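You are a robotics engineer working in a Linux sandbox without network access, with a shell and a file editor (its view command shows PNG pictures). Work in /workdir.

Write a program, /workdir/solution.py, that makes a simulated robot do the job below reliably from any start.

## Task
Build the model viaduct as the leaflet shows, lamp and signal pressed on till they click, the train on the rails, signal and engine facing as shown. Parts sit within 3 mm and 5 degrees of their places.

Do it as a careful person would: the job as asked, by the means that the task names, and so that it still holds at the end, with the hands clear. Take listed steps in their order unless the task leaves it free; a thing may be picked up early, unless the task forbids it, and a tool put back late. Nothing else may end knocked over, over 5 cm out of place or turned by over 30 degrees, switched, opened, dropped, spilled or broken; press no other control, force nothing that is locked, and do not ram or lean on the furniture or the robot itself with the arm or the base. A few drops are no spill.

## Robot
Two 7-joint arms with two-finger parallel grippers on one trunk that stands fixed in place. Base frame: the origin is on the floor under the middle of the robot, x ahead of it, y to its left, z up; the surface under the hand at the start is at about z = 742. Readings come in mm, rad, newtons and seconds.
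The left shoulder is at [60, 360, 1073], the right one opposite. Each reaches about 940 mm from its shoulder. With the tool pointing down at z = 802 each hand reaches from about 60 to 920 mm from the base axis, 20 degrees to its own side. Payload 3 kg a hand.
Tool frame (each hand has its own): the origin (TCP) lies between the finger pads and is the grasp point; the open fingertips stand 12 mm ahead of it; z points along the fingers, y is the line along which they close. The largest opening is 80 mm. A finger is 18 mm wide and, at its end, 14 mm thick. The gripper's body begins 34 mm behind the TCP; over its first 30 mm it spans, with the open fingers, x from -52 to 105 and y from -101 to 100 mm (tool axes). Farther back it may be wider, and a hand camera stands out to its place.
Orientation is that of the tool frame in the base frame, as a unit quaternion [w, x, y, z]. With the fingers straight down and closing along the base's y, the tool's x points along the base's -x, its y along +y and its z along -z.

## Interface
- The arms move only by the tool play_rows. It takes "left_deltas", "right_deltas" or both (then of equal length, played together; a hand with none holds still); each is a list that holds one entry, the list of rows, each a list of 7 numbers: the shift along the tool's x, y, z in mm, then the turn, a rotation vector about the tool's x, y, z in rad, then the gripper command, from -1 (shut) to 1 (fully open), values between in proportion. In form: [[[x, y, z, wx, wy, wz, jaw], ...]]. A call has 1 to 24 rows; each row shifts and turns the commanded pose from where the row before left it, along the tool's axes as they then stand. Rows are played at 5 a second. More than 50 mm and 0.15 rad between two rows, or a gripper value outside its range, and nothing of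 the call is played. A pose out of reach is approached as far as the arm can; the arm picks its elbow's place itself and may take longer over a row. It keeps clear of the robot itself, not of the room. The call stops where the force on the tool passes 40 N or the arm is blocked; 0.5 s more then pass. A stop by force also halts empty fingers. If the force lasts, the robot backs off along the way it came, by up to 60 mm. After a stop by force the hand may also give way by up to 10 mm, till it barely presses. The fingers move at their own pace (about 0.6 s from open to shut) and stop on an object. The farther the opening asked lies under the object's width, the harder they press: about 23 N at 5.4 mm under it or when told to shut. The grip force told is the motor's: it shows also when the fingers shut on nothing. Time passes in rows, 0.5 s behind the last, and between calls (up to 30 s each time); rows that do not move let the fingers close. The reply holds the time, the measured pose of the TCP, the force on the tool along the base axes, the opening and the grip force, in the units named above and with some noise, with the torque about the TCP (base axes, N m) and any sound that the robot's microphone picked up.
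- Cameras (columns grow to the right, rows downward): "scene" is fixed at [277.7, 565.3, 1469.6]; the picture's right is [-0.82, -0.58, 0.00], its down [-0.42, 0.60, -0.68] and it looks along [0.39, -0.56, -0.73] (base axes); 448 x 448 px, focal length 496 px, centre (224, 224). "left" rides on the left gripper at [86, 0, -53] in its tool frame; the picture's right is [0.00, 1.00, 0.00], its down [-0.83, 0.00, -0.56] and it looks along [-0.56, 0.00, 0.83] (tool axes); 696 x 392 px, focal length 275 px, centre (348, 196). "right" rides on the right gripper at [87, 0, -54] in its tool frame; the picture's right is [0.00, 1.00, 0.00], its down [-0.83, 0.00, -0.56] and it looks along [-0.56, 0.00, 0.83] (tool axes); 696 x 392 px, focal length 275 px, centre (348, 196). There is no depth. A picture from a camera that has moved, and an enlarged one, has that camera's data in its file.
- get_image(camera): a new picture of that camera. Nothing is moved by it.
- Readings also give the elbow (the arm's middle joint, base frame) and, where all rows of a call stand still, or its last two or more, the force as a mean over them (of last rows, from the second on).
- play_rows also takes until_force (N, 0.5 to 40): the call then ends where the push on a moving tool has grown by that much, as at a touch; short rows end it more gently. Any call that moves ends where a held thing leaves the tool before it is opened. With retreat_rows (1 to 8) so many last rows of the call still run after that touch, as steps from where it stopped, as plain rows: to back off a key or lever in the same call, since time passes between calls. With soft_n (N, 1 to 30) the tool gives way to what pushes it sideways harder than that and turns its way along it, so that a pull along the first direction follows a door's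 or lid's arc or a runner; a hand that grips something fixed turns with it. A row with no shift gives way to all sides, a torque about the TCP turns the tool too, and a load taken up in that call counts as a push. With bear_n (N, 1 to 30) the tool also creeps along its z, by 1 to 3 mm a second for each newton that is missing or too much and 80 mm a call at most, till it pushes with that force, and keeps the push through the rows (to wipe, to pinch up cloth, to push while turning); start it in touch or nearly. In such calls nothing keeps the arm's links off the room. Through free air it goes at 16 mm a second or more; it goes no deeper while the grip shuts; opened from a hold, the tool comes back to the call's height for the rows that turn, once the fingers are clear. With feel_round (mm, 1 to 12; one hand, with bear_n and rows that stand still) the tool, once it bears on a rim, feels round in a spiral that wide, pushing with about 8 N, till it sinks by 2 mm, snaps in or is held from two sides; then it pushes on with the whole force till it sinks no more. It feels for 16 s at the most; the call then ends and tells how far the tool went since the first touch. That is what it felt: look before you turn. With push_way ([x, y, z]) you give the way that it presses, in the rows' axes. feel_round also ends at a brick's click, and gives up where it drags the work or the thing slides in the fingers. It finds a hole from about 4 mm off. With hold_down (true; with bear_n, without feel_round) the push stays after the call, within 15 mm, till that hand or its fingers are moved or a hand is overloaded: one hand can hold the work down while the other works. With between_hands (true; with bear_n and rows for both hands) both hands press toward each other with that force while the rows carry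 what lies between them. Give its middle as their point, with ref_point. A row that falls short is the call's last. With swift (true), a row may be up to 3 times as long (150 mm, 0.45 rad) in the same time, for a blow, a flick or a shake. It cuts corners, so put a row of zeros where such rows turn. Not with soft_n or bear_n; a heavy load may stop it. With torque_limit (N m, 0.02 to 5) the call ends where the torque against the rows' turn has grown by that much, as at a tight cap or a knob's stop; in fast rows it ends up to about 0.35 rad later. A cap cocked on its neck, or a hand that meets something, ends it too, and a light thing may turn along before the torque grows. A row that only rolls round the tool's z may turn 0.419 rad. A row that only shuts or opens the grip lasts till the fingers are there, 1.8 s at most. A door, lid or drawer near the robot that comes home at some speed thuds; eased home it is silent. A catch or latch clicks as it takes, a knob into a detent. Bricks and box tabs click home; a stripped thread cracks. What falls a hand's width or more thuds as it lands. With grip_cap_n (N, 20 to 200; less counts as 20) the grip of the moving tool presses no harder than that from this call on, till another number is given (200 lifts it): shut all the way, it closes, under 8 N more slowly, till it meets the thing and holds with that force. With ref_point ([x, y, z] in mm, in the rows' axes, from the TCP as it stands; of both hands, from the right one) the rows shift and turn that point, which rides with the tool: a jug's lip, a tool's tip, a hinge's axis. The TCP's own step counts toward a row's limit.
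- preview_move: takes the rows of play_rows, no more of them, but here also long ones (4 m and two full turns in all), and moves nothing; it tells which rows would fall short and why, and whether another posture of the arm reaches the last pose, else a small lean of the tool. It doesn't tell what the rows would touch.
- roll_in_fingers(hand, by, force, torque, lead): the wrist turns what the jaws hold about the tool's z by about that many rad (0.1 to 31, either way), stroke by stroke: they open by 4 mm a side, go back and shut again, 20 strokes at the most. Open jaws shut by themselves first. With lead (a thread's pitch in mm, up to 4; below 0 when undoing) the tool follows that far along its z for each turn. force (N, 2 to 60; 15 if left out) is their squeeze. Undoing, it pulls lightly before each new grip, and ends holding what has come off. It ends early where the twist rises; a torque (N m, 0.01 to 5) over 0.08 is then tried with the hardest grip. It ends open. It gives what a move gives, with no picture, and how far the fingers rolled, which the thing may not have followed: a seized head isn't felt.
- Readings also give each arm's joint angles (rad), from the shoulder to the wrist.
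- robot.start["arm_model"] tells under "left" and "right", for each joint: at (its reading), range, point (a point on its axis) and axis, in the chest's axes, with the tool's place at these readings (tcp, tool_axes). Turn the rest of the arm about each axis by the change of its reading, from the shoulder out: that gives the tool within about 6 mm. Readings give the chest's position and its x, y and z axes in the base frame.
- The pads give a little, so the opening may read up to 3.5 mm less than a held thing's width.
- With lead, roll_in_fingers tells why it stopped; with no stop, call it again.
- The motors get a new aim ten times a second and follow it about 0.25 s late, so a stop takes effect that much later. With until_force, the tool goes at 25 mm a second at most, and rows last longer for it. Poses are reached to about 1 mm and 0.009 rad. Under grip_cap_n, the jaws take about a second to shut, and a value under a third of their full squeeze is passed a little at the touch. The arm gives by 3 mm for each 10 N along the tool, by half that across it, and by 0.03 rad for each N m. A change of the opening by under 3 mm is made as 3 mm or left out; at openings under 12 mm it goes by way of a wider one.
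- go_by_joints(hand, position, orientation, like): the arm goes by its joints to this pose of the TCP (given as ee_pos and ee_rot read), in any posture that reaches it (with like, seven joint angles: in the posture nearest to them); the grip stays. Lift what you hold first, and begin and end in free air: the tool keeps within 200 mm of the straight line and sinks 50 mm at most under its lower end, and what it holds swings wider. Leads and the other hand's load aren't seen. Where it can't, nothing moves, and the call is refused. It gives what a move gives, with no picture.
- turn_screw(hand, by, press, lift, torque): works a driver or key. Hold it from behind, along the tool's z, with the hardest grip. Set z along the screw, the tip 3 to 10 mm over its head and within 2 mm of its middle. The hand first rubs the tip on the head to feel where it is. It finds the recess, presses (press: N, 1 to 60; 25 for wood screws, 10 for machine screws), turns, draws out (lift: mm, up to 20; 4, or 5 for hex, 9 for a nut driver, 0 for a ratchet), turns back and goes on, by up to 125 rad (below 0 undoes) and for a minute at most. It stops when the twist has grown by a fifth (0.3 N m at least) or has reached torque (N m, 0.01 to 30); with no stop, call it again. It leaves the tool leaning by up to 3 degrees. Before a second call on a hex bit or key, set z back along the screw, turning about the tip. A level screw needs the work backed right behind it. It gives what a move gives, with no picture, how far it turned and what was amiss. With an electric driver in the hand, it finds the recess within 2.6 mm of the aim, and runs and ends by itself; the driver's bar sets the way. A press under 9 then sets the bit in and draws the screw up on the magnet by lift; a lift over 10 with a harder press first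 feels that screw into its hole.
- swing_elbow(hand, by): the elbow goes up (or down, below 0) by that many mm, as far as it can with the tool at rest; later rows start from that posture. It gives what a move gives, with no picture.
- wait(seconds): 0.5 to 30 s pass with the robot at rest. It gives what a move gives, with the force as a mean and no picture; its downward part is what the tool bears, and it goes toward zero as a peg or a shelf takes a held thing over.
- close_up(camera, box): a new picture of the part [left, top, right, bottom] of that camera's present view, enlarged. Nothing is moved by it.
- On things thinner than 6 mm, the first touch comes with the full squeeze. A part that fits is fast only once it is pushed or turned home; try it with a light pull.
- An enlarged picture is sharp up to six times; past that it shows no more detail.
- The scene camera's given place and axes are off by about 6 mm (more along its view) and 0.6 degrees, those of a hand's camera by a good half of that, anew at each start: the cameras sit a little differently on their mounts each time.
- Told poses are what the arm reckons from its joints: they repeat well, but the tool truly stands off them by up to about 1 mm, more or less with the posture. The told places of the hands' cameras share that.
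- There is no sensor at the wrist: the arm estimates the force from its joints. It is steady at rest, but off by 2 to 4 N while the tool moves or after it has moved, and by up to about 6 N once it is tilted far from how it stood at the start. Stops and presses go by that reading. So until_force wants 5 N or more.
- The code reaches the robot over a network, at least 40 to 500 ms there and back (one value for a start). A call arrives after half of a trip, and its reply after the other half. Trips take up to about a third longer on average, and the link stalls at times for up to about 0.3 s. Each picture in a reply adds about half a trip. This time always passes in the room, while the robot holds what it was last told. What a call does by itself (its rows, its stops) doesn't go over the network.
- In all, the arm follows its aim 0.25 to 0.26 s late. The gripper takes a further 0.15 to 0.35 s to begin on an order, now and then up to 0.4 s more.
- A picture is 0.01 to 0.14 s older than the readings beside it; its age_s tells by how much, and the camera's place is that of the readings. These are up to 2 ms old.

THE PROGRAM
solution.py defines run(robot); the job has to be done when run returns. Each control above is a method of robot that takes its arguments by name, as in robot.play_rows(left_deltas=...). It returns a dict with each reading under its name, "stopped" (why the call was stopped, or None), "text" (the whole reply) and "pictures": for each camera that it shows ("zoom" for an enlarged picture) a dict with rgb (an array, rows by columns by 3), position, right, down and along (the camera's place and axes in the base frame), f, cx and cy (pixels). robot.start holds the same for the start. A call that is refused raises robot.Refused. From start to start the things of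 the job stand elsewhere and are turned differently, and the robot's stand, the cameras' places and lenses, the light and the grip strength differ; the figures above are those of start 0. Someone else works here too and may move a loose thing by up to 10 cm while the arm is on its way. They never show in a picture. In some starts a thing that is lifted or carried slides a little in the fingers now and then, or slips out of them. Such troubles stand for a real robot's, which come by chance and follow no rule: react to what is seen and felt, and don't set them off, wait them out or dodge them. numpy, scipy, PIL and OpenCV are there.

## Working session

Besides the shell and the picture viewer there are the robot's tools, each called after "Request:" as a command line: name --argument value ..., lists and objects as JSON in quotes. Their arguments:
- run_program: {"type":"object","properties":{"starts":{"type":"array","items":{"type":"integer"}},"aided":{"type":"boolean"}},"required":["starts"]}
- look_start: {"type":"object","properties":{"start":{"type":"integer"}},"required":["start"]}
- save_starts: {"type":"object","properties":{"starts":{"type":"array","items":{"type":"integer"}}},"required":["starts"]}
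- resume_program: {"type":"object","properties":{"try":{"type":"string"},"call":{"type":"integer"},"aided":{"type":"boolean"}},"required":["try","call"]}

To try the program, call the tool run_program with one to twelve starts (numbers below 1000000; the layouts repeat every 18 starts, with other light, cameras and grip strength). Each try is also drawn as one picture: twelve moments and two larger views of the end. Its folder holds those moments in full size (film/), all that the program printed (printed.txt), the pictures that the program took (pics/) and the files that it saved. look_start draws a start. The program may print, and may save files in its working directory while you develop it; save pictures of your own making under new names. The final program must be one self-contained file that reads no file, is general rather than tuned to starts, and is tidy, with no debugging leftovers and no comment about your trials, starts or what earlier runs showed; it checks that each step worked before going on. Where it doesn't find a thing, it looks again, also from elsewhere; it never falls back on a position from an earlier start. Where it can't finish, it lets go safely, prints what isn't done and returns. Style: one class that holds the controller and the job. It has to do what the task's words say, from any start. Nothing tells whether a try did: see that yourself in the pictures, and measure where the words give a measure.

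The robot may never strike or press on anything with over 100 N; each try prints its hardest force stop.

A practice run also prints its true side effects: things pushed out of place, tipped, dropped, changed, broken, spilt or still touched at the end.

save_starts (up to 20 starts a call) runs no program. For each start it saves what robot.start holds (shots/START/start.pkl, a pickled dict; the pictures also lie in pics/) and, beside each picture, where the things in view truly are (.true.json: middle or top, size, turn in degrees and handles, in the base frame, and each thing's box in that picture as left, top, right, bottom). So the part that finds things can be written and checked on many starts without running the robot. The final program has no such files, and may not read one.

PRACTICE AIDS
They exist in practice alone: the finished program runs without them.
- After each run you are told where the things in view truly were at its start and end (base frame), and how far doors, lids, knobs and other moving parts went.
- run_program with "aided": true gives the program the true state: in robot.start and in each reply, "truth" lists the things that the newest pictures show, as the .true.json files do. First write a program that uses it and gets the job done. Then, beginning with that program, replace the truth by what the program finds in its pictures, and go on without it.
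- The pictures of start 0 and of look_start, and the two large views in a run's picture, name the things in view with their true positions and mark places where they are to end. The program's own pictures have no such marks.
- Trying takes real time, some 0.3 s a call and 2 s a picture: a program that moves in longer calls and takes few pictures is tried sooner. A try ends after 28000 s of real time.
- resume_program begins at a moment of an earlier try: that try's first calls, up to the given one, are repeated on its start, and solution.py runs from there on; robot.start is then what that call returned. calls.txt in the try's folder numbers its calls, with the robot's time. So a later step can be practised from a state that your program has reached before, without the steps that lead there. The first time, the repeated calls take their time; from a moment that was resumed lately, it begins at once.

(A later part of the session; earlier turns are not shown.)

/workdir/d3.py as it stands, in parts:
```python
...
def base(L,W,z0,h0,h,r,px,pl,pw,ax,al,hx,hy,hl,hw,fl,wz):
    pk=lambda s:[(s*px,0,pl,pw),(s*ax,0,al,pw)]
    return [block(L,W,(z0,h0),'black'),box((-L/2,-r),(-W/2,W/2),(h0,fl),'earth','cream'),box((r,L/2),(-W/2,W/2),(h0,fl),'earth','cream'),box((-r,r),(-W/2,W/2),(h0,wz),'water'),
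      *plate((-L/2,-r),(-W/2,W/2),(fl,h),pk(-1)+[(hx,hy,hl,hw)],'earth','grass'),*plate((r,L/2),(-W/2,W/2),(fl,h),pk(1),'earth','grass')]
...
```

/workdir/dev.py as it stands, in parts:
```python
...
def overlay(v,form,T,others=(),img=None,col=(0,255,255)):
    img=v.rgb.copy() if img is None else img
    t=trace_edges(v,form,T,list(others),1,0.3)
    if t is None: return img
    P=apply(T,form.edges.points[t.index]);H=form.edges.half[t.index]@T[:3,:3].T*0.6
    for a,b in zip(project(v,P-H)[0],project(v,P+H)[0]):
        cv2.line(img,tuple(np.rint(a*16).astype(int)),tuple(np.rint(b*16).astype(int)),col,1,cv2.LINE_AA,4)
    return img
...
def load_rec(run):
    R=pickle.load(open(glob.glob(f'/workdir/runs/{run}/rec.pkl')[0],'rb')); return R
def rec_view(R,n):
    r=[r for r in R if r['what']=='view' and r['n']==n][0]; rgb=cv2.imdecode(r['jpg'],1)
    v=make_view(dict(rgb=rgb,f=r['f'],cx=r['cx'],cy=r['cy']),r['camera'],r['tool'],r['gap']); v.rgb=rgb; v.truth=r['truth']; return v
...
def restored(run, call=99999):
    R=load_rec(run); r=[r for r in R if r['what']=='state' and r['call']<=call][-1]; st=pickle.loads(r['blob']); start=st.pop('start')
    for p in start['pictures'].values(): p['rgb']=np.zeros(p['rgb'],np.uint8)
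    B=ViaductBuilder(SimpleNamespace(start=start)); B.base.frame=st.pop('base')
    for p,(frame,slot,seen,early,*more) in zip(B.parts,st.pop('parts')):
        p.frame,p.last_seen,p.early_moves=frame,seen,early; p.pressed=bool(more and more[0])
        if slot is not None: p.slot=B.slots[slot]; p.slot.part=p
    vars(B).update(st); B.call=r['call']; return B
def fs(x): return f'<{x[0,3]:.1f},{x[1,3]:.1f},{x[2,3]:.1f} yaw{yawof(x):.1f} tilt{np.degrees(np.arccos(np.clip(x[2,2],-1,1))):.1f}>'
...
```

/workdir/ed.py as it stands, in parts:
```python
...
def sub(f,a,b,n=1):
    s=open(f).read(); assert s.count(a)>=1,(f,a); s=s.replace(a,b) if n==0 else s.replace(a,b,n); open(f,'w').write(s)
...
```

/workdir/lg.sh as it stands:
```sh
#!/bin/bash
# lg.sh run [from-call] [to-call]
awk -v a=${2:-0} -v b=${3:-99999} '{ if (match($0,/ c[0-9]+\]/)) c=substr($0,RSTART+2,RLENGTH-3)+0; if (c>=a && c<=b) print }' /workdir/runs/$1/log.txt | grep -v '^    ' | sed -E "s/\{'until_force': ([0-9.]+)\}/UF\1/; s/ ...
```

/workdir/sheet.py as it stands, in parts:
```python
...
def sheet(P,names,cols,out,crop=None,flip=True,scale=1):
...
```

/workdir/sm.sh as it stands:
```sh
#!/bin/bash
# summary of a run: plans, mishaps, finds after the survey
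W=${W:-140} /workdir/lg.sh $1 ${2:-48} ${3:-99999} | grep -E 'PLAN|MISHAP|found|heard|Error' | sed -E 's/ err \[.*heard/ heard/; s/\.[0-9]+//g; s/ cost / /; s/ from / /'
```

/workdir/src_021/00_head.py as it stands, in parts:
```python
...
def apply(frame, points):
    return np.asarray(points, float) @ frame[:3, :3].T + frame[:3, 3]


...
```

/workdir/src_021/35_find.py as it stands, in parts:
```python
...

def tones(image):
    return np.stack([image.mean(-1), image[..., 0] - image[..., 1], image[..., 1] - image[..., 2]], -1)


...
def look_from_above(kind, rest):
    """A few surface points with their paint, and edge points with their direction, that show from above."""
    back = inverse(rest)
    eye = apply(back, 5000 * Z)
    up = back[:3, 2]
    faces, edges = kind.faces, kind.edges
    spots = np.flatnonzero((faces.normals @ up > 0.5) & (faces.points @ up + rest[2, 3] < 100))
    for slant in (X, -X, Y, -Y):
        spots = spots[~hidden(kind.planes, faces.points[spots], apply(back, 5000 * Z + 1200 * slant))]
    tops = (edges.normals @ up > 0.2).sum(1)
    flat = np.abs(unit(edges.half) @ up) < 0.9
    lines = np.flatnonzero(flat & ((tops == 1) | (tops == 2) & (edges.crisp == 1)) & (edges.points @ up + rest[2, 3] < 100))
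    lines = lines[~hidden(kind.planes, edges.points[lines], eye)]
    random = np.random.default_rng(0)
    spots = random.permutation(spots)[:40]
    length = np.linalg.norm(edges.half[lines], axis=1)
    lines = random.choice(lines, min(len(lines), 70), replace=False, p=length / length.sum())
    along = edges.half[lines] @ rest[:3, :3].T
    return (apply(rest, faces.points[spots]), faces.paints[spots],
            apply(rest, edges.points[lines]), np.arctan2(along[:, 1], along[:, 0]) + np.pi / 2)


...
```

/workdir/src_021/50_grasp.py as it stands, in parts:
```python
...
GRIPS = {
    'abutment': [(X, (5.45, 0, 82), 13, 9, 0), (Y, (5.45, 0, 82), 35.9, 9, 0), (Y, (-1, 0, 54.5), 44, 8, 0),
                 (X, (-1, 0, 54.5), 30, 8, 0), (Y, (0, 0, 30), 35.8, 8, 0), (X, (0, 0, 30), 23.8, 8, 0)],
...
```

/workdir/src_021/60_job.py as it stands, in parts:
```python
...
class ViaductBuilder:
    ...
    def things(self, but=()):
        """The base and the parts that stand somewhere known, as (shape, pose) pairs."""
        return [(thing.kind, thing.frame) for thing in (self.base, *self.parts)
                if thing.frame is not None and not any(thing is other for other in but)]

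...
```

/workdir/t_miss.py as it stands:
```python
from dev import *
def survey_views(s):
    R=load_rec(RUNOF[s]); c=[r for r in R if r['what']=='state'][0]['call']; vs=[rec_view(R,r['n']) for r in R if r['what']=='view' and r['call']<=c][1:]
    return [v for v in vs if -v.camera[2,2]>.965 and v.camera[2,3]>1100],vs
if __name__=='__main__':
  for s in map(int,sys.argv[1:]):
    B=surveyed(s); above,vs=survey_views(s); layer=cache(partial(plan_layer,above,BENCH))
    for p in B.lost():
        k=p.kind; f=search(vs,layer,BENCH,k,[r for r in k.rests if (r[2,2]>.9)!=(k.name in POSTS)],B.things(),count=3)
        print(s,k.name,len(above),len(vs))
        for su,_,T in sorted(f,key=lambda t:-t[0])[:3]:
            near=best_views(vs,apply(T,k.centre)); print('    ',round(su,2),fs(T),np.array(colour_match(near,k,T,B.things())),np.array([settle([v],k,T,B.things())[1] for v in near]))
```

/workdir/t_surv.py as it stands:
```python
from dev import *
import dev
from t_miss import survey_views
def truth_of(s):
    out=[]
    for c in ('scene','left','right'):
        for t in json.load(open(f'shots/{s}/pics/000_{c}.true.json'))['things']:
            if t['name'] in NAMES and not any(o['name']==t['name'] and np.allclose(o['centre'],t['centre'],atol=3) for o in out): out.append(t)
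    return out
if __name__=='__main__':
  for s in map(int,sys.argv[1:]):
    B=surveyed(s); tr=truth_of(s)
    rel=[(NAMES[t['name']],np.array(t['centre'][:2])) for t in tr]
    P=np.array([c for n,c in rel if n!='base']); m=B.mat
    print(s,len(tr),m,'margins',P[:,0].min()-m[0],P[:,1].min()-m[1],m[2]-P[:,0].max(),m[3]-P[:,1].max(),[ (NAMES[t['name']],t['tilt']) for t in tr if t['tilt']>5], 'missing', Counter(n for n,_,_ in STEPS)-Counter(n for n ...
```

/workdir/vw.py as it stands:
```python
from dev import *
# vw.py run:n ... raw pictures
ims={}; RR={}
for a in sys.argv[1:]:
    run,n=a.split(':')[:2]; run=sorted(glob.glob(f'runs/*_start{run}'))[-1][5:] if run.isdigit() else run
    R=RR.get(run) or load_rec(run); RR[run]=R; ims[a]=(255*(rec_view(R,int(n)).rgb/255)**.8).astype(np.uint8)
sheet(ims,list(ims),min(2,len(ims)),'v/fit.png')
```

View /workdir/v/fit2.png

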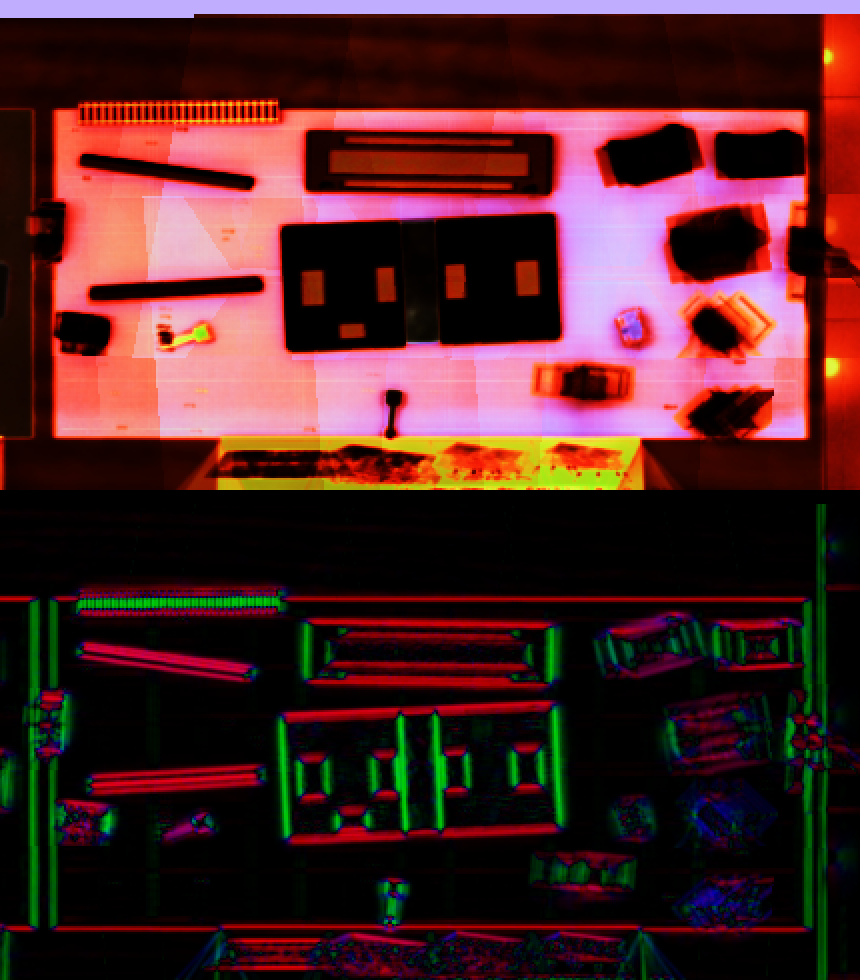

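View /workdir/v/fit.png

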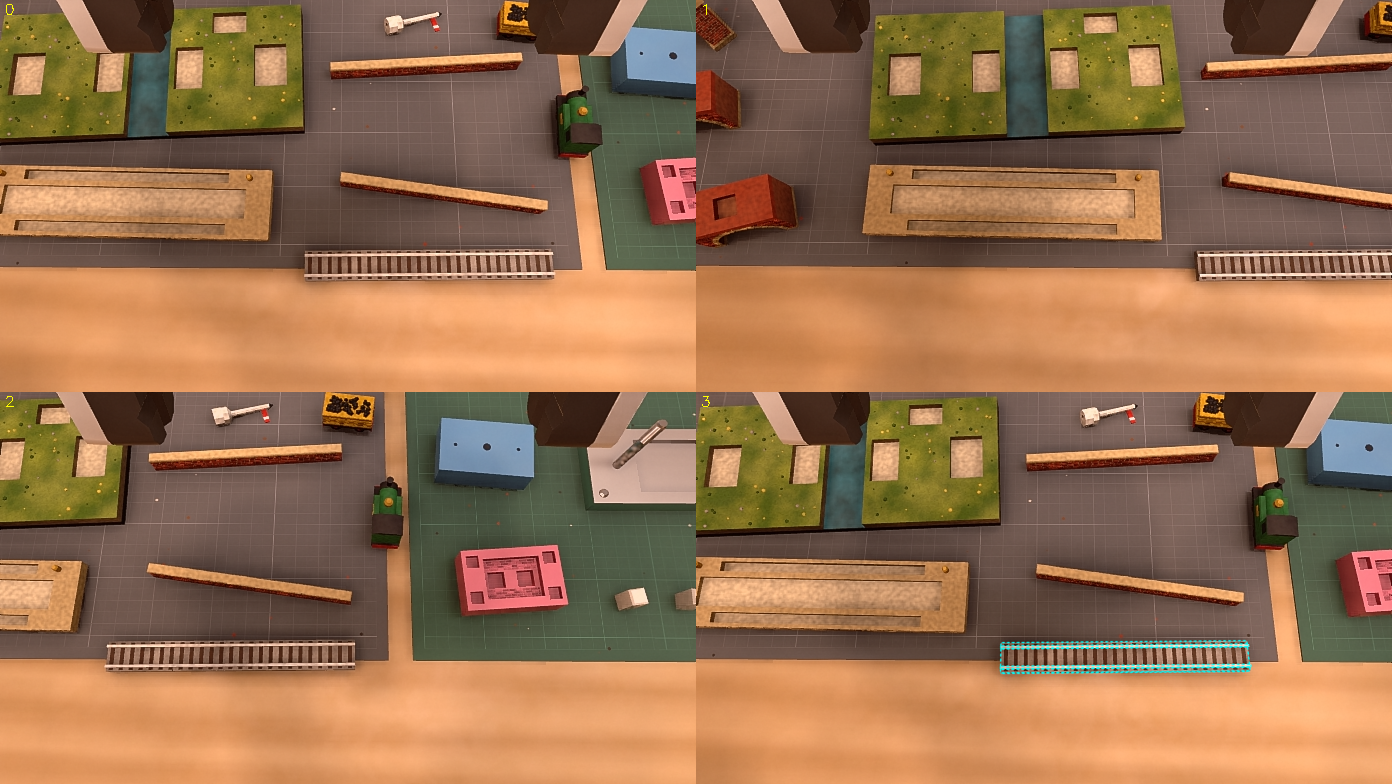

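```bash
cd /workdir && export OMP_NUM_THREADS=1 OPENBLAS_NUM_THREADS=1 && cat ed.py && cat > p44.py <<'EOF'
from ed import *
sub(F,'''    along = edges.half[lines] @ rest[:3, :3].T
    return (apply(rest, faces.points[spots]), faces.paints[spots],
            apply(rest, edges.points[lines]), np.arctan2(along[:, 1], along[:, 0]) + np.pi / 2)''','''    points, along = edges.points[lines], edges.half[lines]
    if kind.name == 'track' and rest[2, 2] > 0.9:
        points, along = np.vstack([points[:40], SLEEPERS]), np.vstack([along[:40], [Y] * len(SLEEPERS)])
    along = along @ rest[:3, :3].T
    return apply(rest, faces.points[spots]), faces.paints[spots], apply(rest, points), np.arctan2(along[:, 1], along[:, 0]) + np.pi / 2''')
sub(F,'''

def tones(image):''','''SLEEPERS = [(x, 0, 9) for x in range(-96, 97, 6)]


def tones(image):''')
sub(G,"""'abutment': [(X, (5.45, 0, 82), 13, 9, 0), (Y, (5.45, 0, 82), 35.9, 9, 0),""","""'abutment': [(X, (5.45, 0, 76), 13, 9, 0), (Y, (5.45, 0, 76), 35.9, 9, 0),""")
EOF
python p44.py && python d27.py | sed -n 2,8p; cat t_surv2.py; grep -h "world" runs/0{15,17,18,19,21}_*/log.txt | sed -E 's/\[[0-9]+s //' | cut -c1-80 | awk '{printf "%s ",$1; $1="";$2=""; sub(/.*\] \[/,"["); printf "%s; ",$0}'
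```

```text
import re
def sub(f,a,b,n=1):
    s=open(f).read(); assert s.count(a)>=1,(f,a); s=s.replace(a,b) if n==0 else s.replace(a,b,n); open(f,'w').write(s)
def redef(f,name,new):
    """replace a top-level function or a method by name"""
    s=open(f).read(); m=re.search(r'^( *)def '+name+r'\(',s,re.M); assert m,name; ind=m.group(1)
    e=re.compile(r'\n\n+(?= {0,%d}[^ \n])'%len(ind)).search(s,m.end()); end=e.start() if e else len(s)
    open(f,'w').write(s[:m.start()]+new.strip('\n')+(s[end:] if e else '\n'))
H,S,K,T,F,A,G,J=('src/'+n+'.py' for n in ('00_head','10_solids','20_kit','30_fit','35_find','40_arm','50_grasp','60_job'))
<-0.0,-0.0,-0.0 yaw0.0 tilt0.0> [(0.282, '<471.0,-169.0,742.0 yaw-90.0 tilt0.0>'), (0.248, '<471.0,-145.0,742.0 yaw-90.0 tilt0.0>'), (0.247, '<471.0,-187.0,742.0 yaw-90.0 tilt0.0>'), (0.183, '<473.0,-81.0,742.0 yaw-91.6 tilt0.0>'), (0.158, '<473.0,-49.0,742.0 yaw-91.6 tilt0.0>')]
<-0.0,-5.8,12.1 yaw0.0 tilt90.0> [(0.405, '<804.8,165.0,754.1 yaw90.0 tilt90.0>'), (0.381, '<804.8,199.0,754.1 yaw90.0 tilt90.0>'), (0.364, '<804.8,109.0,754.1 yaw90.0 tilt90.0>'), (0.361, '<804.8,59.0,754.1 yaw90.0 tilt90.0>'), (0.361, '<804.8,97.0,754.1 yaw90.0 tilt90.0>')]
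<-0.0,-0.0,11.5 yaw180.0 tilt180.0> [(0.587, '<479.0,99.0,753.5 yaw-90.0 tilt180.0>'), (0.428, '<565.0,83.0,753.5 yaw91.6 tilt180.0>'), (0.428, '<565.0,71.0,753.5 yaw91.6 tilt180.0>'), (0.408, '<565.0,101.0,753.5 yaw91.6 tilt180.0>'), (0.385, '<479.0,317.0,753.5 yaw-90.0 tilt180.0>')]
0.684049771210447 <470.1,-167.8,742.0 yaw-89.3 tilt0.3>
0.4819805608022791 <470.4,-189.3,741.7 yaw-89.3 tilt0.2>
0.4096669634524941 <469.9,-146.3,741.7 yaw-89.3 tilt0.2>
0.20560663212607608 <473.7,-85.7,742.0 yaw-94.0 tilt0.2>
from dev import *
from t_miss import survey_views
from t_surv import truth_of
for s in map(int,sys.argv[1:]):
    t0=time.time(); B=surveyed(s); tr=truth_of(s); above,vs=survey_views(s)
    old=[(p.kind.name,apply(p.frame,p.kind.centre)) for p in B.parts if p.frame is not None]
    for p in B.parts: p.frame=None
    log=[]
    def note(*a):
        if a[0]=='found': log.append(a[1:])
    import dev; dev.note=note
    B.find_all(above,vs) if hasattr(B,'find_all') else 0
    out=[]
    for n,su,T in log:
        c=apply(T,B.kit[n].centre); d=[np.linalg.norm(np.array(t['centre'])-c) for t in tr if NAMES[t['name']]==n] or [np.linalg.norm(c-o) for m,o in old if m==n] or [-1]
        out.append(f'{n[:4]}{su:.2f}'+('' if 0<=min(d)<5 else f'!{min(d):.0f}{fs(T)}'))
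    print(s,round(time.time()-t0),'LOST',[p.kind.name for p in B.lost()],' '.join(out),flush=True)
c47] []; c45] []; c47] []; c49] []; c47] []; c45] ['hut']; c47] []; c49] ['wagon']; c45] []; c47] []; c47] ['wagon']; c47] []; c47] ['abutment', 'signal']; c47] []; c45] ['hut']; c47] ['signal']; c49] []; c47] []; c45] ['hut']; c45] []; c47] []; c45] []; c78] []; c47] []; c49] []; c47] []; c79] ['track', 'parapet', 'parapet', 'signal']; c49] []; c45] []; c49] []; c79] ['track']; c45] []; c45] []; c49] []; c49] []; c47] []; c45] []; c49] []; 
```

```bash
cd /workdir && ./sm.sh 021_start44 60 | cut -c1-150 | head -50; grep -E "built|review" runs/021_start44/log.txt | sed -E 's/\[[0-9]+s /[/' | cut -c1-140 | sed -n 9,40p
```

```text
[c65] PLAN signal right 47 w 4 lean 15 15 <796,-172,750 yaw-168 tilt95> to <455,14,748 yaw131 tilt95>
[c81] PLAN abutment left 0 w 13 lean 0 0 <825,269,742 yaw-125 tilt0> to slot
[c101] PLAN abutment right 1 w 13 lean 15 15 <698,126,742 yaw69 tilt0> to slot
[c122] PLAN pier left 0 w 44 lean 0 0 <746,246,742 yaw-120 tilt0> to slot
[c144] PLAN pier left 0 w 44 lean 0 0 <784,174,742 yaw-42 tilt0> to slot
[c161] PLAN hut left 3 w 30 lean 15 15 <634,124,742 yaw29 tilt0> to slot
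[c189] PLAN arch right 0 w 36 lean 2 0 <517,165,741 yaw147 tilt2> to slot
[c212] PLAN arch left 0 w 36 lean 0 0 <656,220,742 yaw-43 tilt0> to slot
[c234] PLAN arch left 0 w 36 lean 0 0 <575,259,742 yaw95 tilt0> to slot
[c252] PLAN deck left 0 w 58 lean 0 0 <404,-150,740 yaw-89 tilt0> to slot
[c269] PLAN track right 4 w 24 lean 0 0 <526,-355,742 yaw67 tilt0> to slot
[c288] PLAN parapet right 6 w 8 lean 14 15 <853,-357,741 yaw1 tilt1> to slot
[c291] PLAN parapet right 6 w 8 lean 14 15 <842,-358,740 yaw1 tilt1> to slot
[c310] PLAN parapet right 6 w 8 lean 15 15 <692,-306,742 yaw67 tilt0> to slot
[c327] PLAN lamp right 21 w 4 lean 31 63 <771,-382,749 yaw104 tilt93> to <479,-90,740 yaw-120 tilt0>
[c341] PLAN lamp right 1 w 4 lean 15 15 <478,-89,740 yaw-119 tilt0> to slot
[c381] MISHAP the lamp does not go in
[c395] found lamp 0 <555,180,742 yaw-130 tilt0>
[c395] PLAN lamp left 1 w 4 lean 15 15 <555,180,742 yaw-130 tilt0> to slot
[c413] play l 4 UF25 t=1039 [710 31 884] heard: snap
[c417] PLAN signal right 20 w 4 lean 30 66 <455,13,748 yaw131 tilt95> to <482,0,740 yaw0 tilt0>
[c434] PLAN signal right 2 w 4 lean 15 15 <483,-0,740 yaw-0 tilt0> to slot
[c449] play r 10 UF25 t=1140 [ 713 -174 887] heard: snap
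[c453] PLAN wagon right 0 w 44 lean 0 1 <770,-273,742 yaw34 tilt0> to slot
[c471] PLAN engine right 2 w 24 lean 16 15 <803,-70,742 yaw8 tilt0> to slot
[c499] PLAN parapet left 12 w 8 lean 5 5 <663,-73,850 yaw-87 tilt0> to slot
[c504] MISHAP the fingers met something on their way to the parapet
[c512] found parapet 0 <714,-64,863 yaw92 tilt178>
[c512] MISHAP the parapet is in the way
[c519] MISHAP the parapet is in the way
[c525] MISHAP the parapet is in the way
[c532] MISHAP the parapet is in the way
[c540] MISHAP the parapet is in the way
[c548] MISHAP the parapet is in the way
[c556] MISHAP the parapet is in the way
[c564] MISHAP the parapet is in the way
[c269] built v62 deck 0.78 <687.5,-70.7,841.6 yaw-88.1 tilt0.0> d [0.2 0.9 0. ] [-0.1  0.   0.1]
[c288] built v66 track 0.88 <687.7,-71.5,851.8 yaw91.9 tilt0.3> d [-0.2 -0.3  0. ] [-0.2  0.3 -0.1]
[c310] built v72 parapet 0.79 <709.8,-69.7,850.9 yaw91.5 tilt0.2> d [0.4 1.6 0. ] [-0.2  0.3 -0.4]
[c327] built v76 parapet 0.80 <666.9,-71.3,851.2 yaw92.2 tilt0.8> d [0.7 1.7 0. ] [0.7 0.3 0.6]
[c395] review hut True 0.66 <641.8,-3.8,752.7 yaw-88.9 tilt0.3> 0.88
[c395] review signal False 0.75 <455.3,13.5,748.5 yaw131.4 tilt95.6> 0.63
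[c417] built v90 lamp 0.70 <706.6,31.7,855.4 yaw-89.6 tilt1.5> d [-0.6 -0.8  0. ] [ 0.5  0.7 -1.1]
[c453] built v96 signal 0.93 <713.8,-173.8,856.0 yaw-88.0 tilt0.3> d [0.  0.2 0.9] [-0.5 -0.6  0.1]
[c471] built v100 wagon 0.51 <686.4,-36.2,862.7 yaw-87.3 tilt1.3> d [-0.6 -0.5  1.3] [0.5 1.1 0.5]
[c489] built v104 engine 0.74 <691.0,-107.3,861.9 yaw-87.5 tilt0.9> d [0.3 0.6 0.2] [-0.9 -1.2  0.5]
[c494] review hut True 0.73 <642.4,-3.9,752.2 yaw-88.4 tilt0.6> 1.26
[c494] review parapet True 0.40 <663.0,-72.7,850.9 yaw-88.2 tilt0.6> 4.22
[c494] review lamp True 0.79 <706.6,32.1,855.8 yaw-91.9 tilt0.3> 1.13
[c494] review signal True 0.76 <713.6,-173.9,855.8 yaw-88.7 tilt0.4> 0.56
[c494] review wagon True 0.63 <688.3,-36.3,861.2 yaw-88.0 tilt0.7> 1.16
[c494] review engine True 0.64 <690.4,-106.3,861.5 yaw-87.6 tilt0.4> 1.49
[c499] review hut True 0.78 <642.6,-4.1,752.4 yaw-87.8 tilt0.8> 0.91
[c499] review parapet False 0.42 <663.5,-73.0,850.8 yaw-87.7 tilt0.5> 1.34
[c499] review lamp True 0.59 <706.9,31.9,855.8 yaw-93.6 tilt0.3> 0.80
[c499] review signal True 0.79 <713.8,-174.0,856.7 yaw-88.3 tilt0.3> 0.48
[c499] review wagon True 0.48 <687.6,-36.3,861.9 yaw-88.0 tilt0.6> 0.64
[c499] review engine True 0.60 <690.8,-107.2,862.1 yaw-87.9 tilt0.6> 0.87
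[c512] review hut True 0.67 <642.2,-4.1,752.8 yaw-87.7 tilt0.9> 0.86
[c512] review parapet False 0.60 <663.5,-72.7,851.4 yaw-88.0 tilt1.0> 2.01
[c512] review parapet True 0.18 <714.2,-70.4,851.3 yaw-88.0 tilt0.8> 4.26
[c512] review lamp True 0.82 <706.7,31.8,856.2 yaw-84.7 tilt0.1> 1.01
[c512] review signal True 0.77 <713.9,-173.5,856.7 yaw-88.7 tilt0.3> 0.44
[c512] review wagon True 0.55 <687.5,-36.2,862.2 yaw-87.8 tilt0.5> 0.77
[c512] review engine True 0.61 <689.7,-106.8,862.2 yaw-87.2 tilt0.5> 1.22
[c519] review hut True 0.68 <642.3,-4.0,752.7 yaw-88.1 tilt0.9> 0.79
[c519] review parapet False 0.62 <663.8,-73.0,851.1 yaw-87.9 tilt1.3> 0.81
[c519] review parapet False 0.82 <714.2,-64.3,863.6 yaw92.0 tilt178.4> 0.53
```

```bash
cd /workdir && export OMP_NUM_THREADS=1 OPENBLAS_NUM_THREADS=1 && cat > d28.py <<'EOF'
from dev import *
run=sys.argv[1]; c0,c1=int(sys.argv[2]),int(sys.argv[3]); R=load_rec(run); B=restored(run,c0)
vs=[r['n'] for r in R if r['what']=='view' and c0<=r['call']<=c1]; print(vs,B.call,fs(B.base.frame))
ims={}
for n in vs[:4]:
    v=rec_view(R,n); v.rgb=(255*(v.rgb/255)**.8).astype(np.uint8); img=v.rgb.copy()
    for p in B.parts:
        if p.kind.name in sys.argv[4] and p.frame is not None: img=overlay(v,p.kind,p.frame,B.things([p]),img)
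    ims[str(n)]=img
sheet(ims,list(ims),2,'v/fit.png')
EOF
python d28.py 021_start44 489 494 parapet; sed -n 1,200p src/10_solids.py | grep -n "def sits_at" -A14; grep -n "def sits_at" -A22 src/*.py | cut -d- -f3-; grep -n "def not_sunk" -A8 src/*.py | cut -d- -f3-
```

```text
[104, 105, 106] 489 <687.6,-71.9,742.0 yaw-88.0 tilt0.7>
185:def sits_at(kind, frame, goal):
186-    """Whether a part sits well within the job's bounds of a pose, or of one that looks the same."""
187-    if kind.name == 'lamp':
188-        goal = upright_like(goal, frame)
189-    near = np.linalg.norm(apply(frame, kind.centre) - apply(goal, kind.centre)) < 2.5
190-    return near and min(angle_between(frame, goal @ twin) for twin in kind.symmetry) < 4
191-
192-
193-def not_sunk(kind, frame, goal, eye):
194-    """A part's pose as seen, brought back along the line of sight where it would lie deeper than its seat."""
195-    middle = apply(frame, kind.centre)
196-    sunk = np.clip(apply(goal, kind.centre)[2] - middle[2], 0, 4)
197-    return shifted(frame, (eye - middle) * sunk / (eye - middle)[2])
src/10_solids.py:185:def sits_at(kind, frame, goal):
    """Whether a part sits well within the job's bounds of a pose, or of one that looks the same."""
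    if kind.name == 'lamp':
        goal = upright_like(goal, frame)
    near = np.linalg.norm(apply(frame, kind.centre) - apply(goal, kind.centre)) < 2.5
    return near and min(angle_between(frame, goal @ twin) for twin in kind.symmetry) < 4


def not_sunk(kind, frame, goal, eye):
    """A part's pose as seen, brought back along the line of sight where it would lie deeper than its seat."""
    middle = apply(frame, kind.centre)
    sunk = np.clip(apply(goal, kind.centre)[2] - middle[2], 0, 4)
    return shifted(frame, (eye - middle) * sunk / (eye - middle)[2])
src/10_solids.py:193:def not_sunk(kind, frame, goal, eye):
    """A part's pose as seen, brought back along the line of sight where it would lie deeper than its seat."""
    middle = apply(frame, kind.centre)
    sunk = np.clip(apply(goal, kind.centre)[2] - middle[2], 0, 4)
    return shifted(frame, (eye - middle) * sunk / (eye - middle)[2])
```

View /workdir/v/fit.png

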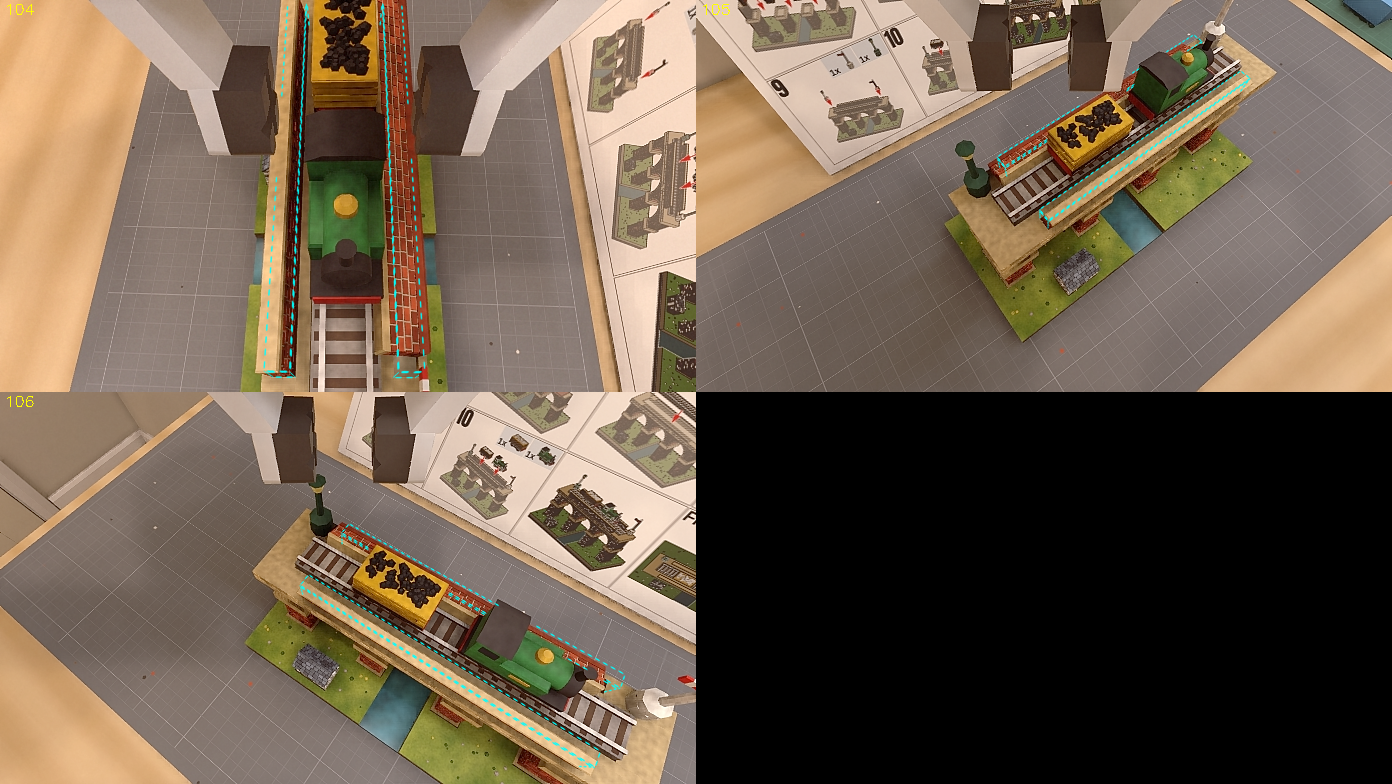

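```bash
cd /workdir && export OMP_NUM_THREADS=1 OPENBLAS_NUM_THREADS=1 && W=170 ./lg.sh 021_start44 341 382 | grep -v state | cut -c1-170; python vw.py 44:72 44:76 44:81 44:85
```

```text
[c341] play r 7 t=853 [484.2 -81.6 821.5] err [ 0.3 -0.1 0.2] 0.13 F [-2.1, -1.3, 0.2] gap 62.70 el 1197 
[c341] PLAN lamp right cost 1.55 w 4.60 lean 15 15 from <478.8,-89.4,740.0 yaw-119.9 tilt0.1> to slot
[c342] play r 1 t=855 [484.1 -81.6 821.2] err [ 0.1 -0.1 -0.2] 0.13 F [-2.1, -1.3, 0.2] gap 17.10 el 1197 
[c343] play r 16 t=860 [479. -90.5 820.5] err [-0.2 -0.2 -0.2] 0.18 F [0.6, -1.9, 0.2] gap 17.10 el 1331 
[c344] loose v79 lamp 0.90 <479.0,-89.8,740.1 yaw-118.7 tilt0.1> d [ 0.1 -0.5 0.1] [ 0.2 -0.2 1.2]
[c345] play r 4 UF10 t=862 [479.1 -90.5 805.9] err [-0.1 0.4 0.1] 0.28 F [-0.8, -1.4, 0.4] gap 17.10 el 1322 
[c346] play r 10 UF7 t=865 [479.2 -90.8 771.2] err [-0. 0. 0.4] 0.34 F [-1.9, -1.9, -0.1] gap 17.10 el 1301 
[c347] play r 1 t=866 [479.1 -90.9 771.1] err [-0.1 -0.1 0.3] 0.34 F [-1.4, -2.3, -0.1] gap 3.60 el 1301 
[c348] play r 5 t=868 [479.3 -90.6 796.7] err [0.1 0.3 0.8] 0.34 F [-1.6, -2.5, -2.5] gap 3.60 el 1315 
[c349] play r 18 t=874 [668.8 -9.3 917.9] err [-0.1 0.2 -0.4] 0.38 F [-1.7, -1.3, -1.7] gap 3.60 el 1243 
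[c350] load v80 lamp 0.82 <668.9,-8.6,887.0 yaw-88.5 tilt0.9> d [-0.2 0.2 -0. ] [0.5 0.5 0. ]
[c350] site v80 asm 0.85 <688.8,-71.3,742.1 yaw-87.8 tilt0.4> d [-0.4 0.4 -0.1] [-0. 0.4 0. ]
[c351] play r 7 t=878 [708.1 32. 912. ] err [ 0. -0.2 0.4] 0.33 F [-0.9, -0.5, -1.5] gap 3.60 el 1181 
[c352] play r 5 UF10 t=880 [708.6 31.6 900.1] err [ 0.6 -0.1 0.2] 0.18 F [-0.4, 0.1, -1.6] gap 3.60 el 1177 
[c353] load v81 lamp 0.81 <708.5,31.9,869.0 yaw-87.7 tilt0.4> d [-0.1 0.1 -0.1] [-0.1 -0.1 0.2]
[c353] site v81 asm 0.64 <688.5,-72.4,741.7 yaw-87.9 tilt0.3> d [-0.1 -0.2 -0.1] [ 0. 0.1 -0. ]
[c353] miss [1.5 0.6 0.6]
[c354] play r 1 UF10 t=882 [707.4 31.6 898.2] err [0.7 0.4 0.4] 0.23 F [0.1, -1.5, -2.0] gap 3.60 el 1177 
[c355] play r 15 UF6 t=886 [707.6 31.3 888.6] err [0.9 0.1 0. ] 0.23 F [0.6, -0.7, 0.4] gap 3.60 el 1172 STOP14
[c355] press 7 2.29
[c356] play r 10 UF25 t=889 [708.4 31. 887.6] err [ 1.7 -0.2 8.3] 0.56 F [0.8, -1.0, 11.8] gap 3.60 el 1172 
[c356] press 12 1.29
[c357] play r 7 UF25 t=891 [709.6 31.5 887.1] err [ 2.9 0.3 12.8] 0.56 F [-0.5, -1.9, 20.1] gap 3.60 el 1170 
[c357] press 16 0.79
[c358] play r 6 UF25 t=893 [710.5 31.6 886.7] err [ 3.8 0.4 16.4] 0.65 F [-0.8, -2.7, 25.0] gap 3.60 el 1169 
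[c358] press 18 0.39
[c359] play r 4 UF25 t=895 [710.6 31.7 886.6] err [ 3.9 0.5 18.3] 0.90 F [0.3, -2.7, 27.8] gap 3.60 el 1169 
[c360] play r 7 t=897 [707.8 30.9 888.2] err [ 1.1 -0.3 2.1] 0.23 F [-0.3, -1.2, 3.4] gap 3.60 el 1173 
[c360] pressed False 1.89
[c361] play r 4 t=899 [707.7 30.7 899.8] err [ 0.5 -0.4 -0.5] 0.23 F [0.0, -2.1, -1.3] gap 3.60 el 1178 
[c362] play r 2 UF10 t=900 [707.6 30.9 898.7] err [-0.5 0.1 -0.8] 0.27 F [-0.6, -1.3, -0.3] gap 3.60 el 1177 
[c363] load v82 lamp 0.75 <707.4,31.3,867.3 yaw-87.7 tilt0.2> d [-0.1 0.1 0. ] [ 0. 0. -0.]
[c363] site v82 asm 0.62 <687.9,-72.2,741.2 yaw-88.1 tilt0.4> d [-0.1 -0.3 -0.1] [ 0. 0. -0.]
[c363] miss [0.5 0.4 0.6]
[c364] play r 1 UF10 t=903 [707.7 30.7 897.5] err [-0.1 -0.5 -1.1] 0.38 F [-0.2, -0.8, -0.6] gap 3.60 el 1176 
[c365] play r 15 UF6 t=907 [708.4 31.2 888.5] err [0.6 0. 0. ] 0.38 F [-0.2, -0.7, 0.8] gap 3.60 el 1171 STOP15
[c365] press 7 1.37
[c366] play r 9 UF25 t=910 [709.8 31.2 887.4] err [2. 0. 7.3] 0.38 F [-0.2, -1.2, 11.9] gap 3.60 el 1169 
[c366] press 12 0.27
[c367] play r 7 UF25 t=912 [710.2 31.3 887.1] err [ 2.4 0.1 12. ] 0.38 F [-0.2, -1.9, 18.5] gap 3.60 el 1169 
[c367] press 16 -0.03
[c368] play r 6 UF25 t=914 [711.2 31.3 886.9] err [ 3.4 0.1 15.8] 0.45 F [-1.1, -2.5, 23.4] gap 3.60 el 1166 
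[c368] press 18 -0.23
[c369] play r 4 UF25 t=916 [711.4 31.2 886.8] err [ 3.6 0. 17.7] 0.54 F [-0.3, -1.7, 26.0] gap 3.60 el 1167 
[c370] play r 7 t=918 [708.3 30.9 888. ] err [ 0.5 -0.3 1.7] 0.20 F [-0.7, -2.1, 3.1] gap 3.60 el 1171 
[c370] pressed False 0.87
[c371] play r 4 t=920 [708. 30.8 899.4] err [ 0. -0.3 -0.7] 0.14 F [-0.6, -1.9, -1.1] gap 3.60 el 1176 
[c372] play r 2 UF10 t=921 [708.2 30.8 898.4] err [ 0. -0.2 -0.6] 0.40 F [-0.6, -1.5, -0.4] gap 3.60 el 1175 
[c373] load v83 lamp 0.79 <707.9,31.2,867.3 yaw-87.7 tilt0.5> d [-0. 0. 0.] [0.1 0.1 0. ]
[c373] site v83 asm 0.64 <687.9,-71.5,741.3 yaw-88.1 tilt0.5> d [ 0. 0.2 -0. ] [-0. -0. 0.]
[c373] miss [1. 1.2 0.6]
[c374] play r 1 UF10 t=923 [707.3 31.7 898.2] err [ 0.1 -0.5 0.1] 0.30 F [-0.9, -1.8, -1.3] gap 3.60 el 1178 
[c375] play r 15 UF6 t=927 [707.9 31.6 888.5] err [ 0.7 -0.6 0. ] 0.24 F [-0.6, -1.9, 0.9] gap 3.60 el 1173 STOP14
[c375] press 7 1.86
[c376] play r 10 UF25 t=930 [709. 31.8 887.3] err [ 1.8 -0.4 7.7] 0.72 F [-0.1, -2.4, 13.7] gap 3.60 el 1172 
[c376] press 12 0.66
[c377] play r 7 UF25 t=932 [710.1 32.1 887. ] err [ 2.9 -0.1 12.4] 0.73 F [-1.1, -1.4, 20.5] gap 3.60 el 1171 
[c377] press 16 0.36
[c378] play r 6 UF25 t=934 [710.6 32.5 886.9] err [ 3.4 0.3 16.3] 0.79 F [-0.8, -2.7, 25.3] gap 3.60 el 1171 
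[c378] press 18 0.26
[c379] play r 4 UF25 t=936 [710.6 32.4 886.8] err [ 3.4 0.2 18.2] 0.95 F [-0.1, -1.7, 28.0] gap 3.60 el 1170 
[c380] play r 7 t=938 [708. 32.1 888. ] err [ 0.8 -0.1 1.7] 0.39 F [-0.2, -0.3, 3.1] gap 3.60 el 1174 
[c380] pressed False 1.36
[c381] play r 4 t=940 [707.6 31.7 898.7] err [ 0.1 -0.5 -1.4] 0.30 F [-1.0, -1.0, -2.6] gap 3.60 el 1177 
[c381] MISHAP the lamp does not go in
[c382] play r 5 t=942 [707.5 31.9 924. ] err [-0. -0.1 -0.5] 0.30 F [0.1, -0.6, -1.9] gap 3.60 el 1187 
```

View /workdir/v/fit.png

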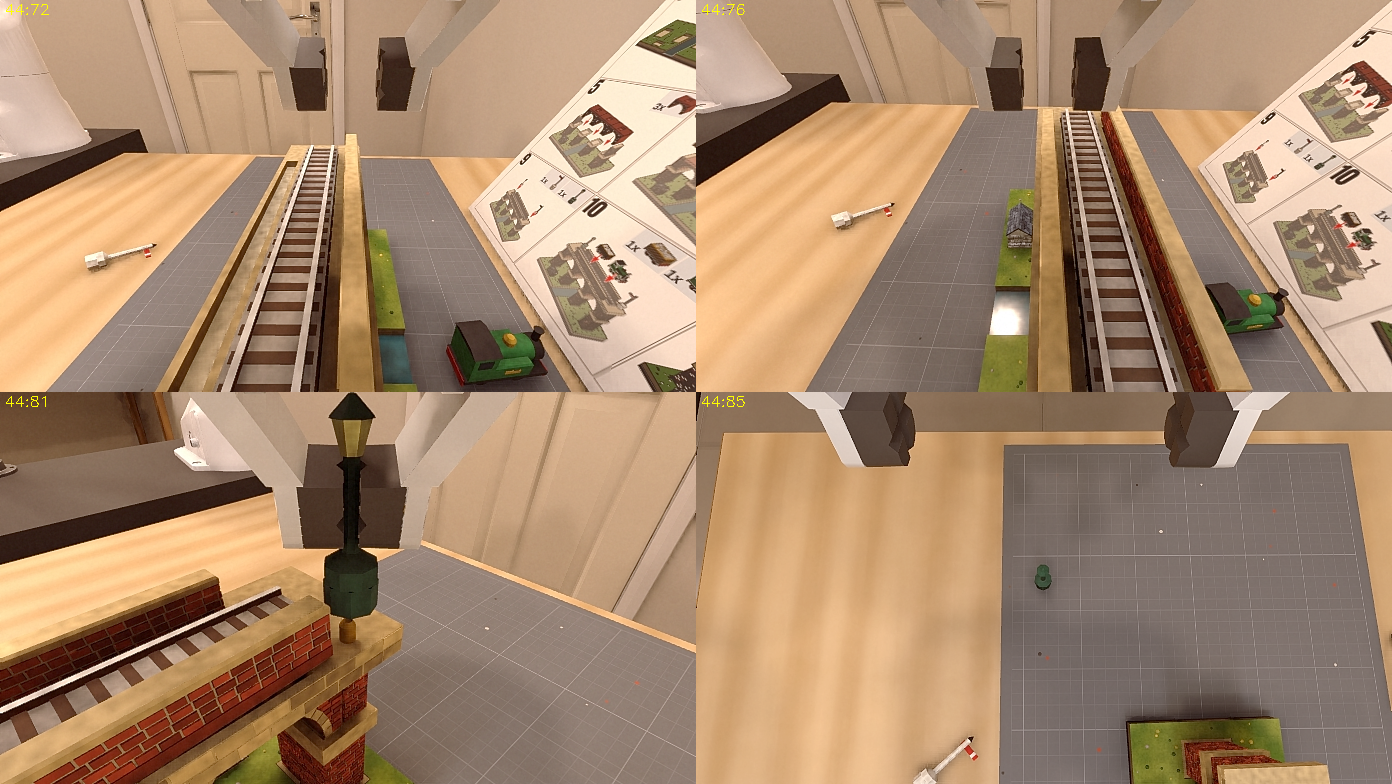

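```bash
cd /workdir && export OMP_NUM_THREADS=1 OPENBLAS_NUM_THREADS=1 && W=170 ./lg.sh 021_start44 409 416 | grep -v state | cut -c1-150;  W=170 ./lg.sh 021_start44 446 452 | grep -v state | cut -c1-150; python vw.py 44:89 44:90 44:95 44:96 44:99 44:100
```

```text
[c409] play l 15 UF6 t=1030 [706.6 31.9 888.8] err [-0.2 -0.5 0. ] 0.22 F [-1.4, -1.3, -0.3] gap 3.60 el 1271 STOP14
[c409] press 7 2.56
[c410] play l 10 UF25 t=1033 [707.9 31.9 887.1] err [ 1.1 -0.5 7.9] 0.61 F [0.5, -2.0, 11.9] gap 3.60 el 1270 
[c410] press 12 0.86
[c411] play l 7 UF25 t=1036 [708.1 31.8 887. ] err [ 1.3 -0.6 12.8] 0.73 F [0.4, -1.5, 17.7] gap 3.60 el 1269 
[c411] press 16 0.76
[c412] play l 6 UF25 t=1038 [708.8 31.3 887. ] err [ 2. -1.1 16.8] 0.91 F [-0.5, -0.8, 23.8] gap 3.60 el 1269 
[c412] press 18 0.76
[c413] play l 4 UF25 t=1039 [710.1 31.4 884.2] err [ 3.3 -1. 16. ] 1.03 F [4.1, -0.7, 21.4] gap 3.90 el 1268 heard: snap
[c414] play l 6 t=1042 [707. 31.7 884.7] err [ 0.2 -0.7 1. ] 0.46 F [2.8, -0.2, 1.8] gap 3.90 el 1270 
[c414] pressed True -1.54
[c415] play l 1 t=1043 [706.2 32.8 882.7] err [-0.7 0.7 -1.4] 0.45 F [-1.3, 0.3, -3.2] gap 16.80 el 1269 
[c416] play l 7 t=1046 [706.2 31.7 928.3] err [-0.4 -0.5 -0.2] 0.45 F [1.6, -2.1, -2.0] gap 16.80 el 1288 
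[c446] load v95 signal 0.86 <714.5,-174.1,868.2 yaw-87.9 tilt0.6> d [-0. -0. 0.] [ 0.1 -0. 0.3]
[c446] site v95 asm 0.72 <687.5,-71.3,741.5 yaw-88.1 tilt0.5> d [-0.3 0.3 0.3] [ 0.4 -0.1 0.2]
[c446] miss [1.1 0.3 0.2]
[c447] play r 1 UF10 t=1134 [ 713.3 -174.6 897.9] err [ 0.6 0.2 -0.8] 0.42 F [-0.3, -2.3, -0.8] gap 3.90 el 1277 
[c448] play r 15 UF6 t=1137 [ 713.8 -174.2 888.7] err [1.1 0.6 0. ] 0.42 F [-1.2, -2.6, 0.9] gap 3.90 el 1272 STOP14
[c448] press 7 1.46
[c449] play r 10 UF25 t=1140 [ 713.8 -174.3 887.5] err [1.1 0.5 7.3] 0.41 F [-1.4, -2.0, 10.9] gap 3.90 el 1272 heard: snap
[c450] play r 4 t=1142 [ 713.4 -174.5 887.6] err [0.7 0.3 0.6] 0.41 F [-1.7, -0.9, 0.9] gap 3.90 el 1272 
[c450] pressed True 0.36
[c451] play r 1 t=1144 [ 713. -174.7 887. ] err [-0. -0. -0.2] 0.57 F [-0.8, -1.8, -1.2] gap 17.10 el 1273 
[c452] play r 7 t=1146 [ 713.3 -174.6 931.9] err [-0.2 0.1 -0.2] 0.57 F [-1.3, -2.4, -0.3] gap 17.10 el 1289 
```

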